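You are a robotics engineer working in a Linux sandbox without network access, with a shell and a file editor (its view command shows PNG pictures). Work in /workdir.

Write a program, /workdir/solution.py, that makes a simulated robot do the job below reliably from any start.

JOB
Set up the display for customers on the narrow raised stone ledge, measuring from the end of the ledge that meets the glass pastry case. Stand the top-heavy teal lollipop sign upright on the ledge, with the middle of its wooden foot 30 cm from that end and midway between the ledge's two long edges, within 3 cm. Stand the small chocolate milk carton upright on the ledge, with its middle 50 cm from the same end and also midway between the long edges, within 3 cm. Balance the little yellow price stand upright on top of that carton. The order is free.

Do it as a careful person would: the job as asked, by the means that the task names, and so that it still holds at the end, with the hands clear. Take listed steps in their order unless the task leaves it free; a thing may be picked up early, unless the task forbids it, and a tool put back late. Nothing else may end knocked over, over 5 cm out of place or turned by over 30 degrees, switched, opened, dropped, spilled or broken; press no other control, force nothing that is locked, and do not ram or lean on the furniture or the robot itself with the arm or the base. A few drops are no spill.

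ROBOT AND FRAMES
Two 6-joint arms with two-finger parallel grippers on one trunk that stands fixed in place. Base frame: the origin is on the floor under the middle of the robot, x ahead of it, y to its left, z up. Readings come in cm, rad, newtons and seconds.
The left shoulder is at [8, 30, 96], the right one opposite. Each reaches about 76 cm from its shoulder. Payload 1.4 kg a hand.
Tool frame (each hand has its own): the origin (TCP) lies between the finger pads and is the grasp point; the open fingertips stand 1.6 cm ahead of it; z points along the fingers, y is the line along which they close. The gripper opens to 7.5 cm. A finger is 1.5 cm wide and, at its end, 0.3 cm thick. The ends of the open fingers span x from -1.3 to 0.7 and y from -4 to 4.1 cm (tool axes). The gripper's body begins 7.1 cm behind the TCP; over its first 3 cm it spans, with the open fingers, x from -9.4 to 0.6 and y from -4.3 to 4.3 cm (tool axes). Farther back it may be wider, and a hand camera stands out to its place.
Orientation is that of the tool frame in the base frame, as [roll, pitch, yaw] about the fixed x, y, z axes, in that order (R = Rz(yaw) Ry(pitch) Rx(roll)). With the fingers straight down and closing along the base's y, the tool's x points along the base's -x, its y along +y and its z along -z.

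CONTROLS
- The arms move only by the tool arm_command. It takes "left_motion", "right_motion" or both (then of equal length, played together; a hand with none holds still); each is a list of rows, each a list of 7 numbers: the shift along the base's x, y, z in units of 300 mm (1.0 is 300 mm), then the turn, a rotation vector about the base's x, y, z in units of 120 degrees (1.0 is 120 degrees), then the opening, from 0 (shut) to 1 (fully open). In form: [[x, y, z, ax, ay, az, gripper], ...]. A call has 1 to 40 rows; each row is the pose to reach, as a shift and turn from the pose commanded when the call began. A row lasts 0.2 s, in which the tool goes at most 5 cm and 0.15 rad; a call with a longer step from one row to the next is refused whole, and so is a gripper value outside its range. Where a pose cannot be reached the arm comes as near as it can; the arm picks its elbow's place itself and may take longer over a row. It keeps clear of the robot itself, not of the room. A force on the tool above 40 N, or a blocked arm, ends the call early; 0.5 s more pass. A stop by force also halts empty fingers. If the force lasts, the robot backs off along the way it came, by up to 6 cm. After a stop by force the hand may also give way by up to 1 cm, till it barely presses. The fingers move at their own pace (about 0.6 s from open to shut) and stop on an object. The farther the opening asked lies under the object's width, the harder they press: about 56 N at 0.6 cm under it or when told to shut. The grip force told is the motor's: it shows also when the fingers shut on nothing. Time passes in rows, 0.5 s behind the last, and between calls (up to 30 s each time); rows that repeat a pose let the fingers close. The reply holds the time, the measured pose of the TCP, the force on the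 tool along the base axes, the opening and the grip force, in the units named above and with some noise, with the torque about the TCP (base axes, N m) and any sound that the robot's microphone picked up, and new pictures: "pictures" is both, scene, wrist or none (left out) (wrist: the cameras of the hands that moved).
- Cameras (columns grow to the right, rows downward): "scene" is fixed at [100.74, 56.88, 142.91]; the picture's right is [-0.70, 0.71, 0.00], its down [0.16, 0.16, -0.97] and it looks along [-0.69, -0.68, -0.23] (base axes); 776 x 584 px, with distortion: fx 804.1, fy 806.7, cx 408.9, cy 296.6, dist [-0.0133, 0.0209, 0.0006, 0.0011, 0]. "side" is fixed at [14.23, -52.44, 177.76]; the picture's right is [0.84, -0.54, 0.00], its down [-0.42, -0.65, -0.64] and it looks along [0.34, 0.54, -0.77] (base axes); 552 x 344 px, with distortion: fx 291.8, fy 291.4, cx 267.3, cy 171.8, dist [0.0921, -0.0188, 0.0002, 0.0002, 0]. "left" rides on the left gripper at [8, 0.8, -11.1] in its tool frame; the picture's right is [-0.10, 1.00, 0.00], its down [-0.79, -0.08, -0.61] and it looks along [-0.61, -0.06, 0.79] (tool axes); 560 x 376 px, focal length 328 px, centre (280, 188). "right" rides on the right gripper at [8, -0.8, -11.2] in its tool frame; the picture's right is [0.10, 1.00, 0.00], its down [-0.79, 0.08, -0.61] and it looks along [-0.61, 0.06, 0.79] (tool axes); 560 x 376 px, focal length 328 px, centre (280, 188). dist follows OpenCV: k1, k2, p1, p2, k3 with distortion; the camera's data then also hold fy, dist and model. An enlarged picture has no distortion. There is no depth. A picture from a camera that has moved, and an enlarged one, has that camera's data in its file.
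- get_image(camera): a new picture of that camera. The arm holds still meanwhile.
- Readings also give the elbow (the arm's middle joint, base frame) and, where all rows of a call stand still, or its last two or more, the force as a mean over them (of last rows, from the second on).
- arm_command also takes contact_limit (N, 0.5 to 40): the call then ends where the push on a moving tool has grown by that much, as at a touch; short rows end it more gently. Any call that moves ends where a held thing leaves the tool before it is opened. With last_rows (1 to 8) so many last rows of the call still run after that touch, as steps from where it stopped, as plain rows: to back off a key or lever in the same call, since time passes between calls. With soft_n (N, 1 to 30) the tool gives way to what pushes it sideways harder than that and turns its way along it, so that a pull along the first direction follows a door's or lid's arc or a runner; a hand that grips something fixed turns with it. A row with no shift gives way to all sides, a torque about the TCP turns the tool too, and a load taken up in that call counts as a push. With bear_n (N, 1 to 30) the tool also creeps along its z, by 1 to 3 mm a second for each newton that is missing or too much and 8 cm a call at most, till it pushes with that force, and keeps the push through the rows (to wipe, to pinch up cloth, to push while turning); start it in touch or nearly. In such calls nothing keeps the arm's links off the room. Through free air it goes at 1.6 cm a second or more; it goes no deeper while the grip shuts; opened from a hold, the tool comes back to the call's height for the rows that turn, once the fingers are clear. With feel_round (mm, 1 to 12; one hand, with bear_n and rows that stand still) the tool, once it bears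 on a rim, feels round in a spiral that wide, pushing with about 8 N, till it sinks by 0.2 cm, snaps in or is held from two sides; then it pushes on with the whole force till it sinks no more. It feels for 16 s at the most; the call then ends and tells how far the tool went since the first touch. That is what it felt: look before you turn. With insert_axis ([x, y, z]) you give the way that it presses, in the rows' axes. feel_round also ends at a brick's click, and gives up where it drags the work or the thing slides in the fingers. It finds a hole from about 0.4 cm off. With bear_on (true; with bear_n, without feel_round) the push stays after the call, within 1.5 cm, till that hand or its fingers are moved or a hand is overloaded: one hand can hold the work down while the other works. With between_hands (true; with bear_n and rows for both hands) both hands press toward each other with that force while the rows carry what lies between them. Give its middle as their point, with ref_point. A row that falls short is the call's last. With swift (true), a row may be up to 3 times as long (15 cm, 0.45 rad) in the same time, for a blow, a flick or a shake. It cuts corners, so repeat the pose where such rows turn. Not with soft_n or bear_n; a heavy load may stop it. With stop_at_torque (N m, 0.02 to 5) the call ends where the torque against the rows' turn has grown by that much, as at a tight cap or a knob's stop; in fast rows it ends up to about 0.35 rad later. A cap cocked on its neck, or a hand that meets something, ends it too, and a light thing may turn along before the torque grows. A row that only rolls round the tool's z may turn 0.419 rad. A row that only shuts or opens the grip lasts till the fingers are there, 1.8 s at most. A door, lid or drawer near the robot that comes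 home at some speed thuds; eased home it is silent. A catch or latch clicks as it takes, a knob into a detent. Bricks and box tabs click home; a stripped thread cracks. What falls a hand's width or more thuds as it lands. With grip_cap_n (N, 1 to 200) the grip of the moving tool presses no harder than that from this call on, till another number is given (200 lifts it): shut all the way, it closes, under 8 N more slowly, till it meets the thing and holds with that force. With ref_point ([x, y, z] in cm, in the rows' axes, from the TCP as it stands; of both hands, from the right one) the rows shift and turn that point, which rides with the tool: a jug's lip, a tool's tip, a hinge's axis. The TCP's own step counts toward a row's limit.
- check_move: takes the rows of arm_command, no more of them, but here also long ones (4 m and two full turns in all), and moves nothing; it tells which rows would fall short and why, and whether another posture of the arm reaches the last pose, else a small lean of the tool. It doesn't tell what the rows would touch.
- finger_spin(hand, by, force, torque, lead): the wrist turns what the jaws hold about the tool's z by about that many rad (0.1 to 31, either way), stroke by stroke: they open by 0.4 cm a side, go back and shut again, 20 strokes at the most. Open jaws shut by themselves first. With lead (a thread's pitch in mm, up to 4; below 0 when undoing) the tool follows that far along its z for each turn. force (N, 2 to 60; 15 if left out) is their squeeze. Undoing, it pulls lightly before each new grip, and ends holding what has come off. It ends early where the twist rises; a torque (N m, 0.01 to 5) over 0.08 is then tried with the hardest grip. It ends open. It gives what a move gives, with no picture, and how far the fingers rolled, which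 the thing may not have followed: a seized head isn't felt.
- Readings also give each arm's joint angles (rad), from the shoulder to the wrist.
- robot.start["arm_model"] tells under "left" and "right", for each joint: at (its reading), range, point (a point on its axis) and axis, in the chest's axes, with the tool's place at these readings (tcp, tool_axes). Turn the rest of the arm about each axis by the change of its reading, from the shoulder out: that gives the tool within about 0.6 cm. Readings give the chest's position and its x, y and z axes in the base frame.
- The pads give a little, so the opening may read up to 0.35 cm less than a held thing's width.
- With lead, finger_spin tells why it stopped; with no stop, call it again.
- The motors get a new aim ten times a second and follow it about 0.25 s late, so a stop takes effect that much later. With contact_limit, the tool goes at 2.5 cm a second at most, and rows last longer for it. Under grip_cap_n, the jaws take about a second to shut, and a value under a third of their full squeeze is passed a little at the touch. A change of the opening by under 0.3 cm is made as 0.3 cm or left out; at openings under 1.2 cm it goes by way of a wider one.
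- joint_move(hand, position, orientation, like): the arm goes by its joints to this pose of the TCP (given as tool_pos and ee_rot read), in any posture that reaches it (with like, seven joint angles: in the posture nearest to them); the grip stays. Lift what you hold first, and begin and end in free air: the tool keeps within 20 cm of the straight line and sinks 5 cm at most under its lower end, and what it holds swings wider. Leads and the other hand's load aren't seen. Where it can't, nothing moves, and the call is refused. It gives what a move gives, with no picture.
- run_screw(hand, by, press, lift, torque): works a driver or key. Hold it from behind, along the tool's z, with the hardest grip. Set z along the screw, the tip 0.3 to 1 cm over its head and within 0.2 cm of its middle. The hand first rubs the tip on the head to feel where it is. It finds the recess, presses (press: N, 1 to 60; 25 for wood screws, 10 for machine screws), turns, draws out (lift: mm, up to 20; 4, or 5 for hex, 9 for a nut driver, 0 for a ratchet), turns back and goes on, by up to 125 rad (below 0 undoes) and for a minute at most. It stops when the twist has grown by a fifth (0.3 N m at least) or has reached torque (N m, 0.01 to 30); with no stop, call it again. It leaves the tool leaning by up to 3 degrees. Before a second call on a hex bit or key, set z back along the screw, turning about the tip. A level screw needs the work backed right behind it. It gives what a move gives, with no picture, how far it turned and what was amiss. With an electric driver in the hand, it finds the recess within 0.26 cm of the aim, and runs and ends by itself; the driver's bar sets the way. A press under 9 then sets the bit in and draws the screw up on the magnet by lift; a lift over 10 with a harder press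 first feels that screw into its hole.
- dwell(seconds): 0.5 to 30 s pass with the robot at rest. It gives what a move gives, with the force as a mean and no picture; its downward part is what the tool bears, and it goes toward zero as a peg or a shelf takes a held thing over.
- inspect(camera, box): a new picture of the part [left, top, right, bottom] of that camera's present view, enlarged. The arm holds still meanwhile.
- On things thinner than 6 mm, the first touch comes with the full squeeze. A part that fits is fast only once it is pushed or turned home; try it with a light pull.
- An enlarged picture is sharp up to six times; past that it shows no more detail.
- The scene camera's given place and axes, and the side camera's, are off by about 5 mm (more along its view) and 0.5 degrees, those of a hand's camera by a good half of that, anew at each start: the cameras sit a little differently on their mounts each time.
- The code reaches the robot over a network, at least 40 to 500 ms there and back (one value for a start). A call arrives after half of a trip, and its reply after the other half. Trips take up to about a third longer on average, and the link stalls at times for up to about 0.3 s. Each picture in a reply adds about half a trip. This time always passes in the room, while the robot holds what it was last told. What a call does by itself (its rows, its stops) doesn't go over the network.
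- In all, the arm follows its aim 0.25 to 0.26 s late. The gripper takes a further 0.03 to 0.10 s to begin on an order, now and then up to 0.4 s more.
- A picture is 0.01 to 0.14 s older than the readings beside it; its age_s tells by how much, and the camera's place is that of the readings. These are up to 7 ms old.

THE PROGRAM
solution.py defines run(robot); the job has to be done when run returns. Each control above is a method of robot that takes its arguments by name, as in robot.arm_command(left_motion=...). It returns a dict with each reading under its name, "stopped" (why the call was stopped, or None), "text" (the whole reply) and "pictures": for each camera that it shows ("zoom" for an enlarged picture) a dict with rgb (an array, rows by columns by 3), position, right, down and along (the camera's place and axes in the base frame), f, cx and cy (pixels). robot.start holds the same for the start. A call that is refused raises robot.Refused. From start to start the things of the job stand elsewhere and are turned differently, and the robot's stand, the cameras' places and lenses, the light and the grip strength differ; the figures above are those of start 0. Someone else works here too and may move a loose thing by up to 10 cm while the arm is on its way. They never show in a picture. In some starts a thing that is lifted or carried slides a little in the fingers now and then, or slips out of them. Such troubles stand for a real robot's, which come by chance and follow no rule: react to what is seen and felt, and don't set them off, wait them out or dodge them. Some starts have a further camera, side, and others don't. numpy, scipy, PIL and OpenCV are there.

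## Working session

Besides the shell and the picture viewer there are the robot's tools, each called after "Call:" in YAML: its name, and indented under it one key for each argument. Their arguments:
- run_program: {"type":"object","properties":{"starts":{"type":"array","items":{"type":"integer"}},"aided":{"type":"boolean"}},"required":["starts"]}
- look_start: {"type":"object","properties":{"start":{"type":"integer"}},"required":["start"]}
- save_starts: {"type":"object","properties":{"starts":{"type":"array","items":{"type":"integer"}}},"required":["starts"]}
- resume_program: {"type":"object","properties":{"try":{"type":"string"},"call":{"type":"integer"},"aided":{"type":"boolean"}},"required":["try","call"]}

Start 0 reads:
clock: 0.0
left_tool_pos: [30.83, 30.17, 77.29]
left_ee_rot: [3.134, 0.01, 3.138]
left_force: [0.2, 0.1, 0.0]
left_moment: [0.01, -0.04, -0.01]
left_width: 7.5
left_grip_force: 0.1
left_joint angles: [-0.002, 0.401, 0.0, 2.26, 0.471, 1.578, -0.005]
left_elbow: [18.31, 30.02, 120.31]
right_tool_pos: [30.93, -30.03, 77.11]
right_ee_rot: [-3.131, 0.014, -3.133]
right_force: [0.2, -0.6, -0.2]
right_moment: [-0.05, -0.02, -0.01]
right_width: 7.5
right_grip_force: 0.0
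right_joint angles: [0.005, 0.407, 0.0, 2.26, 0.461, 1.581, -0.003]
right_elbow: [18.51, -29.9, 120.2]
chest position: [0.0, 0.0, 96.0]
chest axes: [[1.0, 0.0, 0.0], [0.0, 1.0, 0.0], [0.0, 0.0, 1.0]]
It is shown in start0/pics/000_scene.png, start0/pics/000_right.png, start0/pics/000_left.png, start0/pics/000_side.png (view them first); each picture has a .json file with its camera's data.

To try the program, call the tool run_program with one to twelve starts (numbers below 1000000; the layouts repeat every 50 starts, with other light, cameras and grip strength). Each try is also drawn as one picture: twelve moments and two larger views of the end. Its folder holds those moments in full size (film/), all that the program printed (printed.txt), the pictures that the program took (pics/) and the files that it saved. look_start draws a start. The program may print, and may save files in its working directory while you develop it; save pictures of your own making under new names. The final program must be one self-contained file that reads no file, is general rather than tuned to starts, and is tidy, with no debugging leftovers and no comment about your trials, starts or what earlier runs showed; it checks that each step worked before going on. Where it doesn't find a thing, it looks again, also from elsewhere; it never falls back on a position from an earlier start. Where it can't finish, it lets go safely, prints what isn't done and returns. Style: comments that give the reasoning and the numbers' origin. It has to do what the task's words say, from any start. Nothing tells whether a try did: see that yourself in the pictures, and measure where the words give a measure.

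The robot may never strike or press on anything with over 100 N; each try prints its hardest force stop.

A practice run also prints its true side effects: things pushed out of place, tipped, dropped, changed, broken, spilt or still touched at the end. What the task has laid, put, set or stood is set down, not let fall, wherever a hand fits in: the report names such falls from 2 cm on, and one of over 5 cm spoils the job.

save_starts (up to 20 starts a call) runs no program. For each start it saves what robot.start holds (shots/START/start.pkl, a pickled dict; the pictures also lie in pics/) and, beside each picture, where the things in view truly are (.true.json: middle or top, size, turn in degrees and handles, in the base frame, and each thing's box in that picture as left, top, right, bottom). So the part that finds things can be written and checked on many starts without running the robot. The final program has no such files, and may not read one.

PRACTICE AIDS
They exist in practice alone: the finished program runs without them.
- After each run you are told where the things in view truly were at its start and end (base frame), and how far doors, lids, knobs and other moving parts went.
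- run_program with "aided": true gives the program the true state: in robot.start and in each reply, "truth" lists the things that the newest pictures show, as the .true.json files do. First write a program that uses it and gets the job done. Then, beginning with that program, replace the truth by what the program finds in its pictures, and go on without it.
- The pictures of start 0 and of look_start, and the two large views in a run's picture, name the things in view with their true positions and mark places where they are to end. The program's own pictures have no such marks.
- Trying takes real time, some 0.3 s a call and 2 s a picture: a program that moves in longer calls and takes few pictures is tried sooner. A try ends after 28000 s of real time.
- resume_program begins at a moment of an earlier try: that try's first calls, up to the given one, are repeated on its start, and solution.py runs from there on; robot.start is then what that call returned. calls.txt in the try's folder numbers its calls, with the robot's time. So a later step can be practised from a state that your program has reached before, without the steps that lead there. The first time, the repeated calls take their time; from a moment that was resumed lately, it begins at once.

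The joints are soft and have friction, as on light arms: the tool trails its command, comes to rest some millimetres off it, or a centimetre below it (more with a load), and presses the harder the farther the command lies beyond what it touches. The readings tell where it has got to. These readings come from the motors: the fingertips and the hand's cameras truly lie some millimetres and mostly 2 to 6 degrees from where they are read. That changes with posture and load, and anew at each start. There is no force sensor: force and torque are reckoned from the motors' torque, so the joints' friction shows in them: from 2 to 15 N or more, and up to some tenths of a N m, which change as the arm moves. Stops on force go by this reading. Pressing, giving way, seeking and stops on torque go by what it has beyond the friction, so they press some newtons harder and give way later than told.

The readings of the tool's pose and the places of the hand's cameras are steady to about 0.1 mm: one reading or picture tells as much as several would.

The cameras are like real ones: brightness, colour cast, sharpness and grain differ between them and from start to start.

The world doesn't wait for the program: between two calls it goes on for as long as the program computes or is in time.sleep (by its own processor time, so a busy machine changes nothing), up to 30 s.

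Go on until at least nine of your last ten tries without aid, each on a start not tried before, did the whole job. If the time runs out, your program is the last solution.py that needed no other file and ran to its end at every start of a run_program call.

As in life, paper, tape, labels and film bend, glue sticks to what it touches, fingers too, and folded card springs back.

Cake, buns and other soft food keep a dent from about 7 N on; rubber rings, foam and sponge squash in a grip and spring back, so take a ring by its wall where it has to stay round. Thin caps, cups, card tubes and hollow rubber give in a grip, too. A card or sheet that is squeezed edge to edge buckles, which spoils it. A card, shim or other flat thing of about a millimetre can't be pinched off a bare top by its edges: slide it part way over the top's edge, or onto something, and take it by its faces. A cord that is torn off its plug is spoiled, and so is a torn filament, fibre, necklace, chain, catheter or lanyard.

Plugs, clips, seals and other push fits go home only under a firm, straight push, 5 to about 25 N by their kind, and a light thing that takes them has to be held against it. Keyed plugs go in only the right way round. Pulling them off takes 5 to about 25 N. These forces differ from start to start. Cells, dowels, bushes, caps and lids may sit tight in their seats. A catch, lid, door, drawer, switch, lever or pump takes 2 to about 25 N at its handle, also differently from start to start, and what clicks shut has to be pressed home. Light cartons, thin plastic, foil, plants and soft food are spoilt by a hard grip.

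```bash
cd /workdir; ls -laR . | head -50; cat start0/pics/*.json; nproc; free -g; python3 -c "import cv2, scipy, numpy; print(cv2.__version__, scipy.__version__, numpy.__version__)"
```

```text
.:
total 16
drwxr-xr-x  4 agent agent 4096 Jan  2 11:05 .
drwxr-xr-x 22 root  root  4096 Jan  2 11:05 ..
drwxr-xr-x  2 agent agent 4096 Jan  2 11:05 pics
drwxr-xr-x  3 agent agent 4096 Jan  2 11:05 start0

./pics:
total 8
drwxr-xr-x 2 agent agent 4096 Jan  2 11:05 .
drwxr-xr-x 4 agent agent 4096 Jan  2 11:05 ..

./start0:
total 12
drwxr-xr-x 3 agent agent 4096 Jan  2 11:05 .
drwxr-xr-x 4 agent agent 4096 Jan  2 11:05 ..
drwxr-xr-x 2 agent agent 4096 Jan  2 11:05 pics

./start0/pics:
total 1632
drwxr-xr-x 2 agent agent   4096 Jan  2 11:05 .
drwxr-xr-x 3 agent agent   4096 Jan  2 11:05 ..
-rw-r--r-- 1 agent agent    196 Jan  1  1970 000_left.json
-rw-r--r-- 1 agent agent 276481 Jan  1  1970 000_left.png
-rw-r--r-- 1 agent agent    194 Jan  1  1970 000_right.json
-rw-r--r-- 1 agent agent 275667 Jan  1  1970 000_right.png
-rw-r--r-- 1 agent agent    275 Jan  1  1970 000_scene.json
-rw-r--r-- 1 agent agent 709780 Jan  1  1970 000_scene.png
-rw-r--r-- 1 agent agent    273 Jan  1  1970 000_side.json
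-rw-r--r-- 1 agent agent 373130 Jan  1  1970 000_side.png
{"position": [22.65, 30.99, 88.39], "right": [0.1006, 0.9949, 0.0076], "down": [0.7797, -0.0836, 0.6206], "along": [0.6181, -0.0565, -0.7841], "f": 327.9, "cx": 280.0, "cy": 188.0, "age_s": 0.083}{"position": [22.8, -30.82, 88.33], "right": [-0.106, 0.9943, -0.0113], "down": [0.7771, 0.0898, 0.6228], "along": [0.6203, 0.0572, -0.7822], "f": 327.9, "cx": 280.0, "cy": 188.0, "age_s": 0.09}{"position": [100.74, 56.88, 142.91], "right": [-0.7013, 0.7129, 0.0], "down": [0.1624, 0.1598, -0.9737], "along": [-0.6942, -0.6828, -0.2278], "f": 804.1, "cx": 408.9, "cy": 296.6, "fy": 806.7, "dist": [-0.0133, 0.0209, 0.0006, 0.0011, 0], "model": "radial", "age_s": 0.086}{"position": [14.23, -52.44, 177.76], "right": [0.842, -0.5394, 0.0], "down": [-0.416, -0.6493, -0.6367], "along": [0.3435, 0.5361, -0.7711], "f": 291.8, "cx": 267.3, "cy": 171.8, "fy": 291.4, "dist": [0.0921, -0.0188, 0.0002, 0.0002, 0], "model": "radial", "age_s": 0.084}2
               total        used        free      shared  buff/cache   available
Mem:               3           0           3           0           0           3
Swap:              0           0           0
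4.12.0 1.16.1 2.3.5
```

View /workdir/start0/pics/000_scene.png

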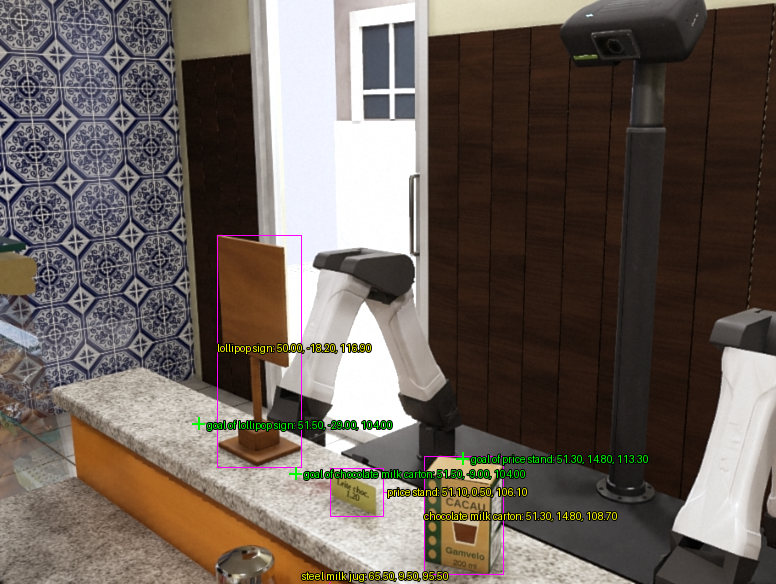

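View /workdir/start0/pics/000_side.png

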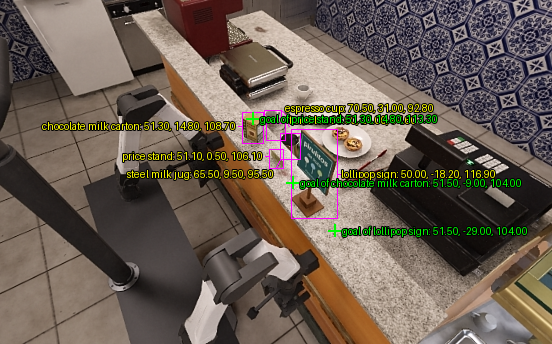

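View /workdir/start0/pics/000_left.png

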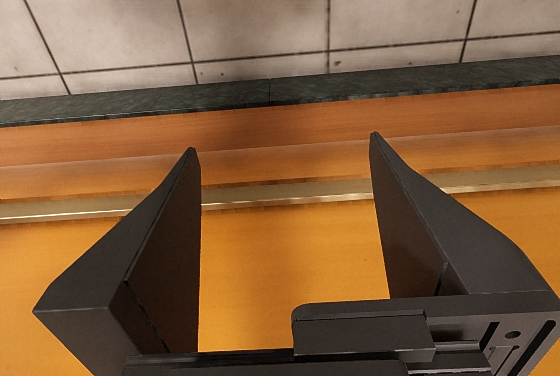

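View /workdir/start0/pics/000_right.png

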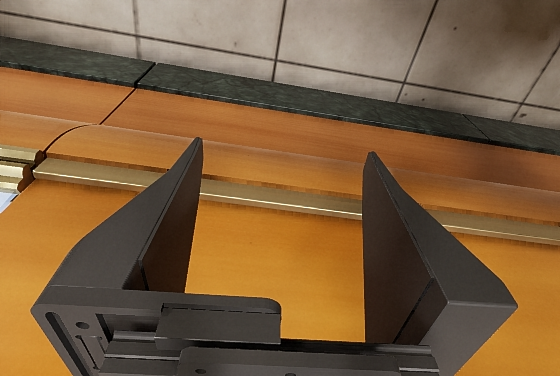

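Call:
save_starts:
  starts: [0,1,2,3,4,5,6,7,8,9,10,11,12,13,14,15,16,17,18,19]

```text
shots/0: start.pkl, pics/000_scene.true.json, pics/000_right.true.json, pics/000_left.true.json, pics/000_side.true.json
shots/1: start.pkl, pics/000_scene.true.json, pics/000_right.true.json, pics/000_left.true.json, pics/000_side.true.json
shots/2: start.pkl, pics/000_scene.true.json, pics/000_right.true.json, pics/000_left.true.json, pics/000_side.true.json
shots/3: start.pkl, pics/000_scene.true.json, pics/000_right.true.json, pics/000_left.true.json, pics/000_side.true.json
shots/4: start.pkl, pics/000_scene.true.json, pics/000_right.true.json, pics/000_left.true.json, pics/000_side.true.json
shots/5: start.pkl, pics/000_scene.true.json, pics/000_right.true.json, pics/000_left.true.json, pics/000_side.true.json
shots/6: start.pkl, pics/000_scene.true.json, pics/000_right.true.json, pics/000_left.true.json, pics/000_side.true.json
shots/7: start.pkl, pics/000_scene.true.json, pics/000_right.true.json, pics/000_left.true.json, pics/000_side.true.json
shots/8: start.pkl, pics/000_scene.true.json, pics/000_right.true.json, pics/000_left.true.json, pics/000_side.true.json
shots/9: start.pkl, pics/000_scene.true.json, pics/000_right.true.json, pics/000_left.true.json, pics/000_side.true.json
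shots/10: start.pkl, pics/000_scene.true.json, pics/000_right.true.json, pics/000_left.true.json, pics/000_side.true.json
shots/11: start.pkl, pics/000_scene.true.json, pics/000_right.true.json, pics/000_left.true.json, pics/000_side.true.json
shots/12: start.pkl, pics/000_scene.true.json, pics/000_right.true.json, pics/000_left.true.json, pics/000_side.true.json
shots/13: start.pkl, pics/000_scene.true.json, pics/000_right.true.json, pics/000_left.true.json, pics/000_side.true.json
shots/14: start.pkl, pics/000_scene.true.json, pics/000_right.true.json, pics/000_left.true.json, pics/000_side.true.json
shots/15: start.pkl, pics/000_scene.true.json, pics/000_right.true.json, pics/000_left.true.json, pics/000_side.true.json
shots/16: start.pkl, pics/000_scene.true.json, pics/000_right.true.json, pics/000_left.true.json, pics/000_side.true.json
shots/17: start.pkl, pics/000_scene.true.json, pics/000_right.true.json, pics/000_left.true.json, pics/000_side.true.json
shots/18: start.pkl, pics/000_scene.true.json, pics/000_right.true.json, pics/000_left.true.json, pics/000_side.true.json
shots/19: start.pkl, pics/000_scene.true.json, pics/000_right.true.json, pics/000_left.true.json, pics/000_side.true.json
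```

Call:
look_start:
  start: 1

```text
clock: 0.0
left_tool_pos: [30.87, 30.01, 88.51]
left_ee_rot: [-3.14, 0.014, 3.138]
left_force: [-0.6, 0.8, -0.6]
left_moment: [-0.04, -0.01, -0.01]
left_width: 7.49
left_grip_force: 0.1
left_joint angles: [0.0, 0.136, 0.0, 2.063, 0.929, 1.569, -0.005]
left_elbow: [11.62, 29.99, 122.19]
right_tool_pos: [30.58, -29.94, 88.43]
right_ee_rot: [3.136, 0.003, -3.138]
right_force: [-0.6, 0.0, 0.3]
right_moment: [-0.03, 0.01, -0.06]
right_width: 7.49
right_grip_force: 0.0
right_joint angles: [0.0, 0.138, 0.0, 2.066, 0.935, 1.566, -0.005]
right_elbow: [11.6, -30.0, 122.18]
chest position: [-0.0, 0.0, 96.0]
chest axes: [[1.0, 0.0, 0.0], [0.0, 1.0, 0.0], [0.0, 0.0, 1.0]]
pictures: runs/002_start1/pics/000_scene.png, runs/002_start1/pics/000_right.png, runs/002_start1/pics/000_left.png, runs/002_start1/pics/000_side.png
```

```bash
cd /workdir; ls shots/0 shots/0/pics; cat shots/0/pics/000_scene.true.json; echo; cat shots/0/pics/000_side.true.json; echo; cat shots/0/pics/000_left.true.json; echo; python3 -c "
import pickle,pprint
d=pickle.load(open('shots/0/start.pkl','rb'))
for k,v in d.items():
    if k=='pictures':
        for c,p in v.items(): print(c,{a:(b if a!='rgb' else b.shape) for a,b in p.items()})
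    else: print(k, v)
"
```

```text
shots/0:
pics
start.pkl

shots/0/pics:
000_left.json
000_left.png
000_left.true.json
000_right.json
000_right.png
000_right.true.json
000_scene.json
000_scene.png
000_scene.true.json
000_side.json
000_side.png
000_side.true.json
{"time_s": 0.0, "things": [{"name": "lollipop sign", "centre": [50.0, -18.2, 116.9], "size": [12.4, 6.4, 24.9], "yaw": -90.0, "tilt": 0, "foot_top_z": [104.5, 129.4], "box": [217, 235, 301, 467]}, {"name": "customers' ledge", "top": [51.2, 36.2, 104.5], "size": [179.6, 13.6], "yaw": -90.0}, {"name": "chocolate milk carton", "centre": [51.3, 14.8, 108.7], "size": [6.0, 4.0, 8.5], "yaw": 113.0, "tilt": 0, "foot_top_z": [104.5, 113.0], "box": [424, 456, 503, 574]}, {"name": "price stand", "centre": [51.1, 0.5, 106.1], "size": [6.8, 1.2, 3.2], "yaw": 92.0, "tilt": 0, "foot_top_z": [104.5, 107.7], "box": [330, 468, 383, 516]}, {"name": "tumbler", "centre": [65.0, 21.0, 94.6], "size": [8.0, 7.8, 9.2], "yaw": -90.0, "tilt": 0, "foot_top_z": [90.0, 99.2]}, {"name": "espresso cup", "centre": [70.5, 31.0, 92.8], "size": [8.4, 6.0, 5.6], "yaw": 10.0, "tilt": 0, "foot_top_z": [90.0, 95.6], "handles": [[74.3, 31.7, 93.7]]}, {"name": "steel milk jug", "centre": [65.5, 9.5, 95.5], "size": [12.5, 8.6, 11.0], "yaw": 0.0, "tilt": 0, "foot_top_z": [90.0, 101.0], "handles": [[71.6, 9.5, 97.0]], "box": [302, 604, 359, 608]}]}
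{"time_s": 0.0, "things": [{"name": "lollipop sign", "centre": [50.0, -18.2, 116.9], "size": [12.4, 6.4, 24.9], "yaw": -90.0, "tilt": 0, "foot_top_z": [104.5, 129.4], "box": [291, 129, 337, 218]}, {"name": "customers' ledge", "top": [51.2, 36.2, 104.5], "size": [179.6, 13.6], "yaw": -90.0}, {"name": "chocolate milk carton", "centre": [51.3, 14.8, 108.7], "size": [6.0, 4.0, 8.5], "yaw": 113.0, "tilt": 0, "foot_top_z": [104.5, 113.0], "box": [242, 112, 263, 143]}, {"name": "price stand", "centre": [51.1, 0.5, 106.1], "size": [6.8, 1.2, 3.2], "yaw": 92.0, "tilt": 0, "foot_top_z": [104.5, 107.7], "box": [269, 149, 283, 168]}, {"name": "tumbler", "centre": [65.0, 21.0, 94.6], "size": [8.0, 7.8, 9.2], "yaw": -90.0, "tilt": 0, "foot_top_z": [90.0, 99.2], "box": [266, 118, 285, 140]}, {"name": "espresso cup", "centre": [70.5, 31.0, 92.8], "size": [8.4, 6.0, 5.6], "yaw": 10.0, "tilt": 0, "foot_top_z": [90.0, 95.6], "handles": [[74.3, 31.7, 93.7]], "box": [264, 110, 281, 123]}, {"name": "steel milk jug", "centre": [65.5, 9.5, 95.5], "size": [12.5, 8.6, 11.0], "yaw": 0.0, "tilt": 0, "foot_top_z": [90.0, 101.0], "handles": [[71.6, 9.5, 97.0]], "box": [280, 133, 300, 159]}]}
{"time_s": 0.0, "things": [{"name": "lollipop sign", "centre": [50.0, -18.2, 116.9], "size": [12.4, 6.4, 24.9], "yaw": -90.0, "tilt": 0, "foot_top_z": [104.5, 129.4]}, {"name": "customers' ledge", "top": [51.2, 36.2, 104.5], "size": [179.6, 13.6], "yaw": -90.0}, {"name": "chocolate milk carton", "centre": [51.3, 14.8, 108.7], "size": [6.0, 4.0, 8.5], "yaw": 113.0, "tilt": 0, "foot_top_z": [104.5, 113.0]}, {"name": "price stand", "centre": [51.1, 0.5, 106.1], "size": [6.8, 1.2, 3.2], "yaw": 92.0, "tilt": 0, "foot_top_z": [104.5, 107.7]}, {"name": "tumbler", "centre": [65.0, 21.0, 94.6], "size": [8.0, 7.8, 9.2], "yaw":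 -90.0, "tilt": 0, "foot_top_z": [90.0, 99.2]}, {"name": "espresso cup", "centre": [70.5, 31.0, 92.8], "size": [8.4, 6.0, 5.6], "yaw": 10.0, "tilt": 0, "foot_top_z": [90.0, 95.6], "handles": [[74.3, 31.7, 93.7]]}, {"name": "steel milk jug", "centre": [65.5, 9.5, 95.5], "size": [12.5, 8.6, 11.0], "yaw": 0.0, "tilt": 0, "foot_top_z": [90.0, 101.0], "handles": [[71.6, 9.5, 97.0]]}]}
stopped None
text clock: 0.0
left_tool_pos: [30.83, 30.17, 77.29]
left_ee_rot: [3.134, 0.01, 3.138]
left_force: [0.2, 0.1, 0.0]
left_moment: [0.01, -0.04, -0.01]
left_width: 7.5
left_grip_force: 0.1
left_joint angles: [-0.002, 0.401, 0.0, 2.26, 0.471, 1.578, -0.005]
left_elbow: [18.31, 30.02, 120.31]
right_tool_pos: [30.93, -30.03, 77.11]
right_ee_rot: [-3.131, 0.014, -3.133]
right_force: [0.2, -0.6, -0.2]
right_moment: [-0.05, -0.02, -0.01]
right_width: 7.5
right_grip_force: 0.0
right_joint angles: [0.005, 0.407, 0.0, 2.26, 0.461, 1.581, -0.003]
right_elbow: [18.51, -29.9, 120.2]
chest position: [0.0, 0.0, 96.0]
chest axes: [[1.0, 0.0, 0.0], [0.0, 1.0, 0.0], [0.0, 0.0, 1.0]]
clock 0.0
left_tool_pos [30.83, 30.17, 77.29]
left_ee_rot [3.134, 0.01, 3.138]
left_force [0.2, 0.1, 0.0]
left_moment [0.01, -0.04, -0.01]
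left_width 7.5
left_grip_force 0.1
left_joint angles [-0.002, 0.401, 0.0, 2.26, 0.471, 1.578, -0.005]
left_elbow [18.31, 30.02, 120.31]
right_tool_pos [30.93, -30.03, 77.11]
right_ee_rot [-3.131, 0.014, -3.133]
right_force [0.2, -0.6, -0.2]
right_moment [-0.05, -0.02, -0.01]
right_width 7.5
right_grip_force 0.0
right_joint angles [0.005, 0.407, 0.0, 2.26, 0.461, 1.581, -0.003]
right_elbow [18.51, -29.9, 120.2]
chest position [0.0, 0.0, 96.0]
chest axes [[1.0, 0.0, 0.0], [0.0, 1.0, 0.0], [0.0, 0.0, 1.0]]
scene {'position': array([100.74,  56.88, 142.91]), 'right': array([-0.7013,  0.7129,  0.    ]), 'down': array([ 0.1624,  0.1598, -0.9737]), 'along': array([-0.6942, -0.6828, -0.2278]), 'f': 804.1, 'cx': 408.9, 'cy': 296.6, 'fy': 806.7, 'dist': array([-0.0133,  0.0209,  0.0006,  0.0011,  0.    ]), 'model': 'radial', 'age_s': 0.086, 'rgb': (584, 776, 3)}
right {'position': array([ 22.8 , -30.82,  88.33]), 'right': array([-0.106 ,  0.9943, -0.0113]), 'down': array([0.7771, 0.0898, 0.6228]), 'along': array([ 0.6203,  0.0572, -0.7822]), 'f': 327.9, 'cx': 280.0, 'cy': 188.0, 'age_s': 0.09, 'rgb': (376, 560, 3)}
left {'position': array([22.65, 30.99, 88.39]), 'right': array([0.1006, 0.9949, 0.0076]), 'down': array([ 0.7797, -0.0836,  0.6206]), 'along': array([ 0.6181, -0.0565, -0.7841]), 'f': 327.9, 'cx': 280.0, 'cy': 188.0, 'age_s': 0.083, 'rgb': (376, 560, 3)}
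side {'position': array([ 14.23, -52.44, 177.76]), 'right': array([ 0.842 , -0.5394,  0.    ]), 'down': array([-0.416 , -0.6493, -0.6367]), 'along': array([ 0.3435,  0.5361, -0.7711]), 'f': 291.8, 'cx': 267.3, 'cy': 171.8, 'fy': 291.4, 'dist': array([ 0.0921, -0.0188,  0.0002,  0.0002,  0.    ]), 'model': 'radial', 'age_s': 0.084, 'rgb': (344, 552, 3)}
arm_model {'left': {'at': [-0.00192, 0.40073, 0.0, 2.25933, 0.47037, 1.57708, -0.00524], 'range': [[-2.58309, 3.01942], [-1.53589, 2.05949], [0.0, 0.0], [0.03491, 3.05433], [-1.53589, 1.53589], [0.03491, 3.10669], [-2.05949, 2.05949]], 'point': [[6.0, 30.0, -4.09], [8.0, 30.0, 0.0], [8.0, 30.0, 0.0], [18.3, 30.02, 24.31], [34.96, 30.05, 5.37], [38.99, 30.06, -1.99], [35.08, 30.08, -5.56]], 'axis': [[0.0, 0.0, -1.0], [-0.0019, 1.0, 0.0], [0.0, 0.0, 0.0], [-0.0019, 1.0, 0.0], [-0.0019, 1.0, 0.0], [0.9999, 0.0019, 0.011], [-0.011, -0.0064, 0.9999]], 'slides': [False, False, False, False, False, False, False], 'tcp': [30.83, 30.18, -18.71], 'tool_axes': [[-0.9999, 0.0033, -0.011], [0.0032, 1.0, 0.0064], [0.011, 0.0064, -0.9999]]}, 'right': {'at': [0.00576, 0.40719, 0.0, 2.25985, 0.46042, 1.58057, -0.00279], 'range': [[-2.58309, 3.01942], [-1.53589, 2.05949], [0.0, 0.0], [0.03491, 3.05433], [-1.53589, 1.53589], [0.03491, 3.10669], [-2.05949, 2.05949]], 'point': [[6.0, -30.0, -4.09], [8.0, -29.99, 0.0], [8.0, -29.99, 0.0], [18.45, -29.93, 24.24], [34.99, -29.83, 5.19], [39.04, -29.81, -2.15], [35.14, -29.87, -5.74]], 'axis': [[0.0, 0.0, 1.0], [-0.0058, 1.0, 0.0], [0.0, 0.0, 0.0], [-0.0058, 1.0, 0.0], [-0.0058, 1.0, 0.0], [-0.9999, -0.0058, -0.0143], [0.0144, -0.0096, -0.9999]], 'slides': [False, False, False, False, False, False, False], 'tcp': [30.93, -30.03, -18.9], 'tool_axes': [[-0.9999, -0.0086, -0.0143], [-0.0084, 0.9999,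 -0.0097], [0.0144, -0.0096, -0.9999]]}}
```

View /workdir/runs/002_start1/pics/000_scene.png

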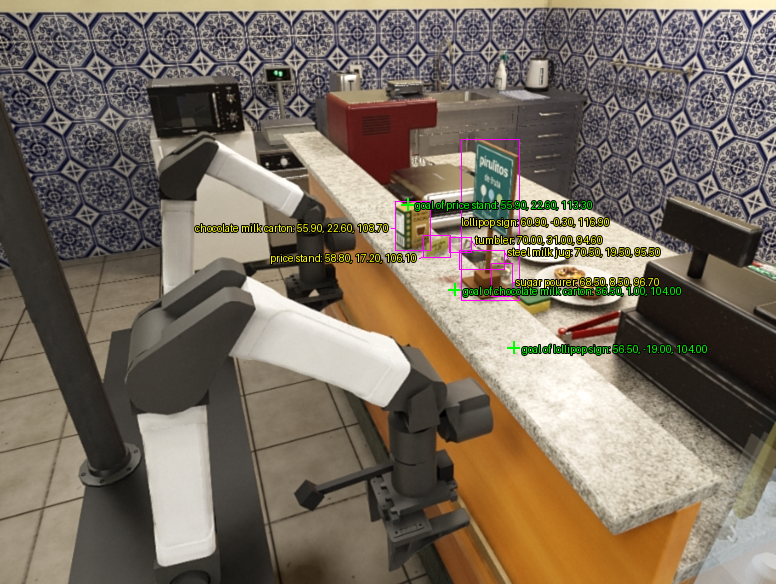

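View /workdir/runs/002_start1/pics/000_side.png

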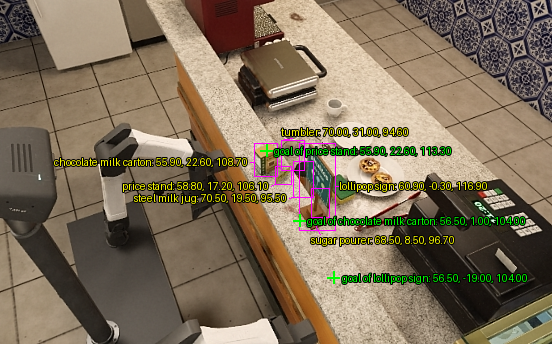

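```bash
cd /workdir; mkdir -p dev; cat > dev/tab.py <<'E'
import pickle,json,glob,os,sys
import numpy as np
for s in sorted(int(x) for x in os.listdir('shots')):
    d=pickle.load(open(f'shots/{s}/start.pkl','rb'))
    T={}
    for f in glob.glob(f'shots/{s}/pics/*.true.json'):
        for t in json.load(open(f))['things']: T[t['name']]=t
    print('---',s,'L',d['left_tool_pos'],'chest',d['chest position'], list(d['pictures']))
    for c in ('scene','side'):
        if c in d['pictures']:
            p=d['pictures'][c]; print('   ',c,p['position'],p['along'],p['f'],p['rgb'].shape,p.get('model'))
    for n in ("customers' ledge",'lollipop sign','chocolate milk carton','price stand'):
        t=T.get(n)
        if t: print('   ',n,t.get('centre',t.get('top')),t['size'],t['yaw'],t.get('tilt'))
    print('    others',[(n,t.get('centre')) for n,t in T.items() if n not in ("customers' ledge",'lollipop sign','chocolate milk carton','price stand')])
E
python3 dev/tab.py
cat > dev/mont.py <<'E'
import sys,cv2,numpy as np
def mont(files,out,cols=4,w=480,h=360,labels=None):
    ims=[]
    for i,f in enumerate(files):
        im=cv2.imread(f) if isinstance(f,str) else f
        c=np.zeros((h,w,3),np.uint8)
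        if im is not None:
            k=min(w/im.shape[1],h/im.shape[0]); r=cv2.resize(im,None,fx=k,fy=k,interpolation=cv2.INTER_AREA if k<1 else cv2.INTER_CUBIC)[:h,:w]
            c[:r.shape[0],:r.shape[1]]=r
        cv2.putText(c,str(labels[i]) if labels else str(i),(4,18),0,0.6,(0,0,255),2)
        ims.append(c)
    while len(ims)%cols: ims.append(np.zeros((h,w,3),np.uint8))
    cv2.imwrite(out,np.vstack([np.hstack(ims[i:i+cols]) for i in range(0,len(ims),cols)]))
if __name__=='__main__':
    mont(sys.argv[5:],sys.argv[1],int(sys.argv[2]),int(sys.argv[3]),int(sys.argv[4]),labels=[f[-28:] for f in sys.argv[5:]])
E
python3 dev/mont.py dev/m1.png 4 480 360 $(for i in $(seq 0 11); do echo shots/$i/pics/000_scene.png; done)
python3 dev/mont.py dev/m2.png 4 480 360 $(for i in $(seq 12 19); do echo shots/$i/pics/000_scene.png; done)
```

```text
--- 0 L [30.83, 30.17, 77.29] chest [0.0, 0.0, 96.0] ['scene', 'right', 'left', 'side']
    scene [100.74  56.88 142.91] [-0.6942 -0.6828 -0.2278] 804.1 (584, 776, 3) radial
    side [ 14.23 -52.44 177.76] [ 0.3435  0.5361 -0.7711] 291.8 (344, 552, 3) radial
    customers' ledge [51.2, 36.2, 104.5] [179.6, 13.6] -90.0 None
    lollipop sign [50.0, -18.2, 116.9] [12.4, 6.4, 24.9] -90.0 0
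    chocolate milk carton [51.3, 14.8, 108.7] [6.0, 4.0, 8.5] 113.0 0
    price stand [51.1, 0.5, 106.1] [6.8, 1.2, 3.2] 92.0 0
    others [('tumbler', [65.0, 21.0, 94.6]), ('espresso cup', [70.5, 31.0, 92.8]), ('steel milk jug', [65.5, 9.5, 95.5])]
--- 1 L [30.87, 30.01, 88.51] chest [-0.0, 0.0, 96.0] ['scene', 'right', 'left', 'side']
    scene [ 16.92 -75.29 149.71] [ 0.3282  0.8126 -0.4816] 535.7 (584, 776, 3) radial
    side [ 16.22 -64.87 215.24] [ 0.2721  0.5922 -0.7585] 458.5 (344, 552, 3) radial
    customers' ledge [56.2, 46.2, 104.5] [179.6, 13.6] -90.0 None
    lollipop sign [60.9, -0.3, 116.9] [12.4, 6.4, 24.9] -90.0 0
    chocolate milk carton [55.9, 22.6, 108.7] [6.0, 4.0, 8.5] 8.0 0
    price stand [58.8, 17.2, 106.1] [6.8, 1.2, 3.2] 21.0 0
    others [('tumbler', [70.0, 31.0, 94.6]), ('steel milk jug', [70.5, 19.5, 95.5]), ('sugar pourer', [68.5, 8.5, 96.7])]
--- 2 L [30.73, 29.74, 77.28] chest [-0.01, -0.01, 96.01] ['scene', 'right', 'left', 'side']
    scene [112.24 -44.26 133.4 ] [-0.8828  0.4588 -0.1006] 804.1 (584, 776, 3) radial
    side [-28.6  -60.95 195.92] [ 0.5718  0.4327 -0.697 ] 444.6 (344, 552, 3) radial
    customers' ledge [51.2, 36.2, 104.5] [179.6, 13.6] -90.0 None
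    lollipop sign [50.1, -20.0, 116.9] [12.4, 6.4, 24.9] -90.0 0
    chocolate milk carton [47.0, 18.7, 108.7] [6.0, 4.0, 8.5] 38.0 0
    price stand [50.2, -0.2, 106.1] [6.8, 1.2, 3.2] 179.0 0
    others [('tumbler', [65.0, 21.0, 94.6]), ('espresso cup', [70.5, 31.0, 92.8]), ('steel milk jug', [65.5, 9.5, 95.5])]
--- 3 L [30.64, 30.28, 103.28] chest [0.01, 0.0, 96.0] ['scene', 'right', 'left', 'side']
    scene [148.28 -15.96 172.34] [-0.9093  0.0647 -0.411 ] 804.1 (584, 776, 3) radial
    side [ -5.05 -47.53 191.02] [ 0.3951  0.4106 -0.8218] 345.7 (344, 552, 3) radial
    customers' ledge [46.2, 41.2, 104.5] [179.6, 13.6] -90.0 None
    lollipop sign [48.4, -9.9, 116.9] [12.4, 6.4, 24.9] -90.0 0
    chocolate milk carton [43.7, 10.0, 108.7] [6.0, 4.0, 8.5] -127.0 0
    price stand [45.5, 2.6, 106.1] [6.8, 1.2, 3.2] -175.0 0
    others [('sandwich press plug', [52.3, 48.0, 97.5]), ('tumbler', [60.0, 26.0, 94.6]), ('steel milk jug', [60.5, 14.5, 95.5]), ('espresso cup', [65.5, 36.0, 92.8]), ('sandwich press cord', [57.2, 53.9, 91.0]), ('sugar pourer', [58.5, 3.5, 96.7])]
--- 4 L [30.88, 30.17, 77.27] chest [-0.01, -0.02, 95.99] ['scene', 'right', 'left', 'side']
    scene [105.46 -51.13 146.32] [-0.7845  0.5561 -0.2744] 804.1 (584, 776, 3) radial
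    side [ 23.66  52.57 180.92] [ 0.2547 -0.6628 -0.7041] 361.0 (344, 552, 3) radial
    customers' ledge [51.2, 36.2, 104.5] [179.6, 13.6] -90.0 None
    lollipop sign [50.8, -17.0, 116.9] [12.4, 6.4, 24.9] -90.0 0
    chocolate milk carton [52.6, 24.8, 108.7] [6.0, 4.0, 8.5] -126.0 0
    price stand [51.0, 3.9, 106.1] [6.8, 1.2, 3.2] -158.0 0
    others [('sandwich press plug', [57.3, 43.0, 97.5]), ('tumbler', [65.0, 21.0, 94.6]), ('sandwich press cord', [62.2, 48.9, 91.0]), ('espresso cup', [70.5, 31.0, 92.8]), ('steel milk jug', [65.5, 9.5, 95.5])]
--- 5 L [30.51, 30.06, 77.31] chest [0.01, -0.02, 96.0] ['scene', 'right', 'left', 'side']
    scene [ -4.82 -68.22 146.2 ] [ 0.5147  0.7151 -0.4731] 498.3 (584, 776, 3) radial
    side [ 13.67  71.92 159.79] [ 0.3365 -0.7388 -0.5839] 271.2 (344, 552, 3) radial
    customers' ledge [51.2, 41.2, 104.5] [179.6, 13.6] -90.0 None
    lollipop sign [53.9, -11.6, 116.9] [12.4, 6.4, 24.9] -90.0 0
    chocolate milk carton [52.9, 29.0, 108.7] [6.0, 4.0, 8.5] 136.0 0
    price stand [53.4, 7.5, 106.1] [6.8, 1.2, 3.2] 104.0 0
    others [('tumbler', [65.0, 26.0, 94.6]), ('steel milk jug', [65.5, 14.5, 95.5]), ('espresso cup', [70.5, 36.0, 92.8])]
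--- 6 L [30.86, 30.27, 77.28] chest [0.01, -0.0, 95.99] ['scene', 'right', 'left', 'side']
    scene [117.28 -92.06 141.6 ] [-0.6719  0.7276 -0.1383] 804.1 (584, 776, 3) radial
    side [-20.72  60.25 201.08] [ 0.4938 -0.4835 -0.7228] 396.1 (344, 552, 3) radial
    customers' ledge [51.2, 36.2, 104.5] [179.6, 13.6] -90.0 None
    lollipop sign [49.4, -14.3, 116.9] [12.4, 6.4, 24.9] -90.0 0
    chocolate milk carton [49.7, 28.8, 108.7] [6.0, 4.0, 8.5] 73.0 0
    price stand [51.2, 14.1, 106.1] [6.8, 1.2, 3.2] 3.0 0
    others [('sandwich press plug', [57.3, 43.0, 97.5]), ('tumbler', [65.0, 21.0, 94.6]), ('sandwich press cord', [62.2, 48.9, 91.0]), ('espresso cup', [70.5, 31.0, 92.8]), ('steel milk jug', [65.5, 9.5, 95.5])]
--- 7 L [30.58, 30.0, 77.27] chest [-0.0, 0.01, 96.01] ['scene', 'right', 'left', 'side']
    scene [  -6.54 -107.78  151.84] [ 0.3742  0.842  -0.3885] 718.2 (584, 776, 3) radial
    side [  3.58  44.33 178.32] [ 0.512  -0.5502 -0.6596] 458.5 (344, 552, 3) radial
    customers' ledge [51.2, 46.2, 104.5] [179.6, 13.6] -90.0 None
    lollipop sign [51.7, -4.8, 116.9] [12.4, 6.4, 24.9] -90.0 0
    chocolate milk carton [52.1, 25.6, 108.7] [6.0, 4.0, 8.5] 126.0 0
    price stand [53.9, 10.0, 106.1] [6.8, 1.2, 3.2] -69.0 0
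    others [('tumbler', [65.0, 31.0, 94.6]), ('steel milk jug', [65.5, 19.5, 95.5]), ('sugar pourer', [63.5, 8.5, 96.7]), ('espresso cup', [70.5, 41.0, 92.8])]
--- 8 L [30.49, 30.08, 88.44] chest [0.01, -0.0, 96.01] ['scene', 'right', 'left', 'side']
    scene [ 17.77 -82.12 129.48] [ 0.358   0.9037 -0.2347] 523.3 (584, 776, 3) radial
    side [  4.36  65.36 210.52] [ 0.3339 -0.5258 -0.7823] 393.7 (344, 552, 3) radial
    customers' ledge [56.2, 36.2, 104.5] [179.6, 13.6] -90.0 None
    lollipop sign [56.7, -17.5, 116.9] [12.4, 6.4, 24.9] -90.0 0
    chocolate milk carton [55.4, 26.3, 108.7] [6.0, 4.0, 8.5] -170.0 0
    price stand [55.4, -0.6, 106.1] [6.8, 1.2, 3.2] 139.0 0
    others [('tumbler', [70.0, 21.0, 94.6]), ('steel milk jug', [70.5, 9.5, 95.5]), ('espresso cup', [75.5, 31.0, 92.8])]
--- 9 L [30.73, 30.24, 77.22] chest [-0.01, -0.01, 96.01] ['scene', 'right', 'left', 'side']
    scene [ 67.56  79.4  142.34] [-0.3393 -0.9078 -0.2466] 804.1 (584, 776, 3) radial
    side [-15.24  41.67 166.68] [ 0.6136 -0.462  -0.6403] 290.5 (344, 552, 3) radial
    customers' ledge [51.2, 46.2, 104.5] [179.6, 13.6] -90.0 None
    lollipop sign [49.3, -1.0, 116.9] [12.4, 6.4, 24.9] -90.0 0
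    chocolate milk carton [53.2, 20.3, 108.7] [6.0, 4.0, 8.5] 177.0 0
    price stand [50.1, 11.8, 106.1] [6.8, 1.2, 3.2] 149.0 0
    others [('tumbler', [65.0, 31.0, 94.6]), ('steel milk jug', [65.5, 19.5, 95.5]), ('espresso cup', [70.5, 41.0, 92.8]), ('sugar pourer', [63.5, 8.5, 96.7])]
--- 10 L [30.53, 30.06, 88.52] chest [0.02, 0.01, 96.0] ['scene', 'right', 'left', 'side']
    scene [ 70.3  -79.78 141.55] [-0.3725  0.9038 -0.2107] 804.1 (584, 776, 3) radial
    side [  4.22 -46.8  176.75] [ 0.5641  0.5553 -0.6111] 458.5 (344, 552, 3) radial
    customers' ledge [56.2, 36.2, 104.5] [179.6, 13.6] -90.0 None
    lollipop sign [55.0, -14.8, 116.9] [12.4, 6.4, 24.9] -90.0 0
    chocolate milk carton [55.5, 23.6, 108.7] [6.0, 4.0, 8.5] -147.0 0
    price stand [57.5, 5.5, 106.1] [6.8, 1.2, 3.2] 170.0 0
    others [('sandwich press plug', [62.3, 43.0, 97.5]), ('tumbler', [70.0, 21.0, 94.6]), ('sandwich press cord', [67.2, 48.9, 91.0]), ('steel milk jug', [70.5, 9.5, 95.5]), ('espresso cup', [75.5, 31.0, 92.8])]
--- 11 L [30.5, 30.25, 77.34] chest [-0.0, 0.01, 96.0] ['scene', 'right', 'left', 'side']
    scene [118.82  31.18 143.24] [-0.9012 -0.3574 -0.2452] 804.1 (584, 776, 3) radial
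    side [  4.5   48.48 176.41] [ 0.4197 -0.5286 -0.7378] 273.8 (344, 552, 3) radial
    customers' ledge [51.2, 41.2, 104.5] [179.6, 13.6] -90.0 None
    lollipop sign [52.2, -4.1, 116.9] [12.4, 6.4, 24.9] -90.0 0
    chocolate milk carton [51.5, 25.0, 108.7] [6.0, 4.0, 8.5] -120.0 0
    price stand [50.4, 13.7, 106.1] [6.8, 1.2, 3.2] 42.0 0
    others [('tumbler', [65.0, 26.0, 94.6]), ('steel milk jug', [65.5, 14.5, 95.5]), ('espresso cup', [70.5, 36.0, 92.8])]
--- 12 L [30.64, 30.01, 88.49] chest [-0.01, 0.02, 96.02] ['scene', 'right', 'left', 'side']
    scene [  4.34 112.12 159.09] [ 0.3447 -0.8527 -0.3926] 804.1 (584, 776, 3) radial
    side [ 33.31  61.66 181.81] [ 0.1841 -0.6767 -0.7128] 345.5 (344, 552, 3) radial
    customers' ledge [56.2, 41.2, 104.5] [179.6, 13.6] -90.0 None
    lollipop sign [55.3, -4.6, 116.9] [12.4, 6.4, 24.9] -90.0 0
    chocolate milk carton [56.2, 32.7, 108.7] [6.0, 4.0, 8.5] -152.0 0
    price stand [55.9, 16.6, 106.1] [6.8, 1.2, 3.2] -107.0 0
    others [('tumbler', [70.0, 26.0, 94.6]), ('steel milk jug', [70.5, 14.5, 95.5]), ('espresso cup', [75.5, 36.0, 92.8])]
--- 13 L [30.58, 29.98, 88.5] chest [0.0, 0.01, 95.99] ['scene', 'right', 'left', 'side']
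    scene [ 15.82 -80.28 133.43] [ 0.3697  0.8818 -0.2928] 534.0 (584, 776, 3) radial
    side [  3.2   59.75 163.13] [ 0.4825 -0.6359 -0.6023] 283.1 (344, 552, 3) radial
    customers' ledge [56.2, 41.2, 104.5] [179.6, 13.6] -90.0 None
    lollipop sign [58.2, -12.5, 116.9] [12.4, 6.4, 24.9] -90.0 0
    chocolate milk carton [57.4, 24.1, 108.7] [6.0, 4.0, 8.5] 162.0 0
    price stand [57.2, 10.0, 106.1] [6.8, 1.2, 3.2] 29.0 0
    others [('tumbler', [70.0, 26.0, 94.6]), ('steel milk jug', [70.5, 14.5, 95.5]), ('espresso cup', [75.5, 36.0, 92.8])]
--- 14 L [30.51, 30.16, 77.36] chest [-0.0, 0.02, 96.01] ['scene', 'right', 'left', 'side']
    scene [  93.58 -112.17  142.9 ] [-0.4712  0.8689 -0.1515] 804.1 (584, 776, 3) radial
    side [  7.32  50.26 176.53] [ 0.3809 -0.5678 -0.7298] 260.7 (344, 552, 3) radial
    customers' ledge [51.2, 31.2, 104.5] [179.6, 13.6] -90.0 None
    lollipop sign [53.2, -14.2, 116.9] [12.4, 6.4, 24.9] -90.0 0
    chocolate milk carton [51.9, 22.8, 108.7] [6.0, 4.0, 8.5] 37.0 0
    price stand [52.3, 1.2, 106.1] [6.8, 1.2, 3.2] -59.0 0
    others [('sandwich press plug', [57.3, 38.0, 97.5]), ('sandwich press cord', [62.2, 43.9, 91.0]), ('tumbler', [65.0, 16.0, 94.6]), ('espresso cup', [70.5, 26.0, 92.8]), ('sugar pourer', [63.5, -6.5, 96.7])]
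--- 15 L [30.83, 30.03, 77.31] chest [-0.0, 0.01, 96.01] ['scene', 'right', 'left', 'side']
    scene [ 13.17 -79.59 141.75] [ 0.334   0.8388 -0.4299] 489.3 (584, 776, 3) radial
    side [ -9.49  50.24 164.8 ] [ 0.5389 -0.5621 -0.6274] 276.5 (344, 552, 3) radial
    customers' ledge [51.2, 41.2, 104.5] [179.6, 13.6] -90.0 None
    lollipop sign [53.6, -15.2, 116.9] [12.4, 6.4, 24.9] -90.0 0
    chocolate milk carton [50.4, 19.2, 108.7] [6.0, 4.0, 8.5] 14.0 0
    price stand [51.7, 11.8, 106.1] [6.8, 1.2, 3.2] 55.0 0
    others [('tumbler', [65.0, 26.0, 94.6]), ('steel milk jug', [65.5, 14.5, 95.5]), ('espresso cup', [70.5, 36.0, 92.8])]
--- 16 L [30.77, 29.93, 88.57] chest [-0.0, -0.0, 96.01] ['scene', 'right', 'left', 'side']
    scene [  9.93 -75.81 141.59] [ 0.4485  0.8018 -0.395 ] 538.6 (584, 776, 3) radial
    side [ 94.79 -24.93 183.43] [-0.6153  0.2629 -0.7432] 458.5 (344, 552, 3) radial
    customers' ledge [56.2, 36.2, 104.5] [179.6, 13.6] -90.0 None
    lollipop sign [55.5, -9.8, 116.9] [12.4, 6.4, 24.9] -90.0 0
    chocolate milk carton [57.3, 20.5, 108.7] [6.0, 4.0, 8.5] 131.0 0
    price stand [54.1, 0.8, 106.1] [6.8, 1.2, 3.2] 153.0 0
    others [('sandwich press plug', [62.3, 43.0, 97.5]), ('tumbler', [70.0, 21.0, 94.6]), ('sandwich press cord', [67.2, 48.9, 91.0]), ('steel milk jug', [70.5, 9.5, 95.5]), ('espresso cup', [75.5, 31.0, 92.8])]
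--- 17 L [30.44, 30.02, 88.46] chest [0.01, -0.0, 96.0] ['scene', 'right', 'left', 'side']
    scene [ 21.01  80.05 141.09] [ 0.2893 -0.8752 -0.3878] 542.5 (584, 776, 3) radial
    side [ 11.84 -64.42 164.13] [ 0.3729  0.6893 -0.6211] 288.3 (344, 552, 3) radial
    customers' ledge [56.2, 46.2, 104.5] [179.6, 13.6] -90.0 None
    lollipop sign [54.6, -3.1, 116.9] [12.4, 6.4, 24.9] -90.0 0
    chocolate milk carton [54.9, 22.8, 108.7] [6.0, 4.0, 8.5] -8.0 0
    price stand [57.0, 14.2, 106.1] [6.8, 1.2, 3.2] -142.0 0
    others [('tumbler', [70.0, 31.0, 94.6]), ('steel milk jug', [70.5, 19.5, 95.5]), ('sugar pourer', [68.5, 8.5, 96.7])]
--- 18 L [30.75, 30.26, 77.32] chest [0.02, -0.0, 95.99] ['scene', 'right', 'left', 'side']
    scene [124.73   2.52 138.4 ] [-0.979  -0.092  -0.1822] 804.1 (584, 776, 3) radial
    side [  2.73 -50.97 173.14] [ 0.4515  0.5217 -0.7239] 288.7 (344, 552, 3) radial
    customers' ledge [51.2, 36.2, 104.5] [179.6, 13.6] -90.0 None
    lollipop sign [53.2, -21.4, 116.9] [12.4, 6.4, 24.9] -90.0 0
    chocolate milk carton [48.3, 18.5, 108.7] [6.0, 4.0, 8.5] -99.0 0
    price stand [50.4, -2.7, 106.1] [6.8, 1.2, 3.2] 19.0 0
    others [('tumbler', [65.0, 21.0, 94.6]), ('espresso cup', [70.5, 31.0, 92.8]), ('steel milk jug', [65.5, 9.5, 95.5])]
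--- 19 L [30.71, 29.99, 88.52] chest [-0.01, 0.01, 95.99] ['scene', 'right', 'left', 'side']
    scene [ 87.07  74.16 137.16] [-0.5176 -0.8381 -0.1723] 804.1 (584, 776, 3) radial
    side [  4.07 -50.94 173.11] [ 0.4714  0.5327 -0.7029] 292.9 (344, 552, 3) radial
    customers' ledge [56.2, 41.2, 104.5] [179.6, 13.6] -90.0 None
    lollipop sign [55.0, -10.3, 116.9] [12.4, 6.4, 24.9] -90.0 0
    chocolate milk carton [55.4, 21.7, 108.7] [6.0, 4.0, 8.5] 165.0 0
    price stand [58.0, 8.8, 106.1] [6.8, 1.2, 3.2] -5.0 0
    others [('tumbler', [70.0, 26.0, 94.6]), ('steel milk jug', [70.5, 14.5, 95.5]), ('espresso cup', [75.5, 36.0, 92.8])]
```

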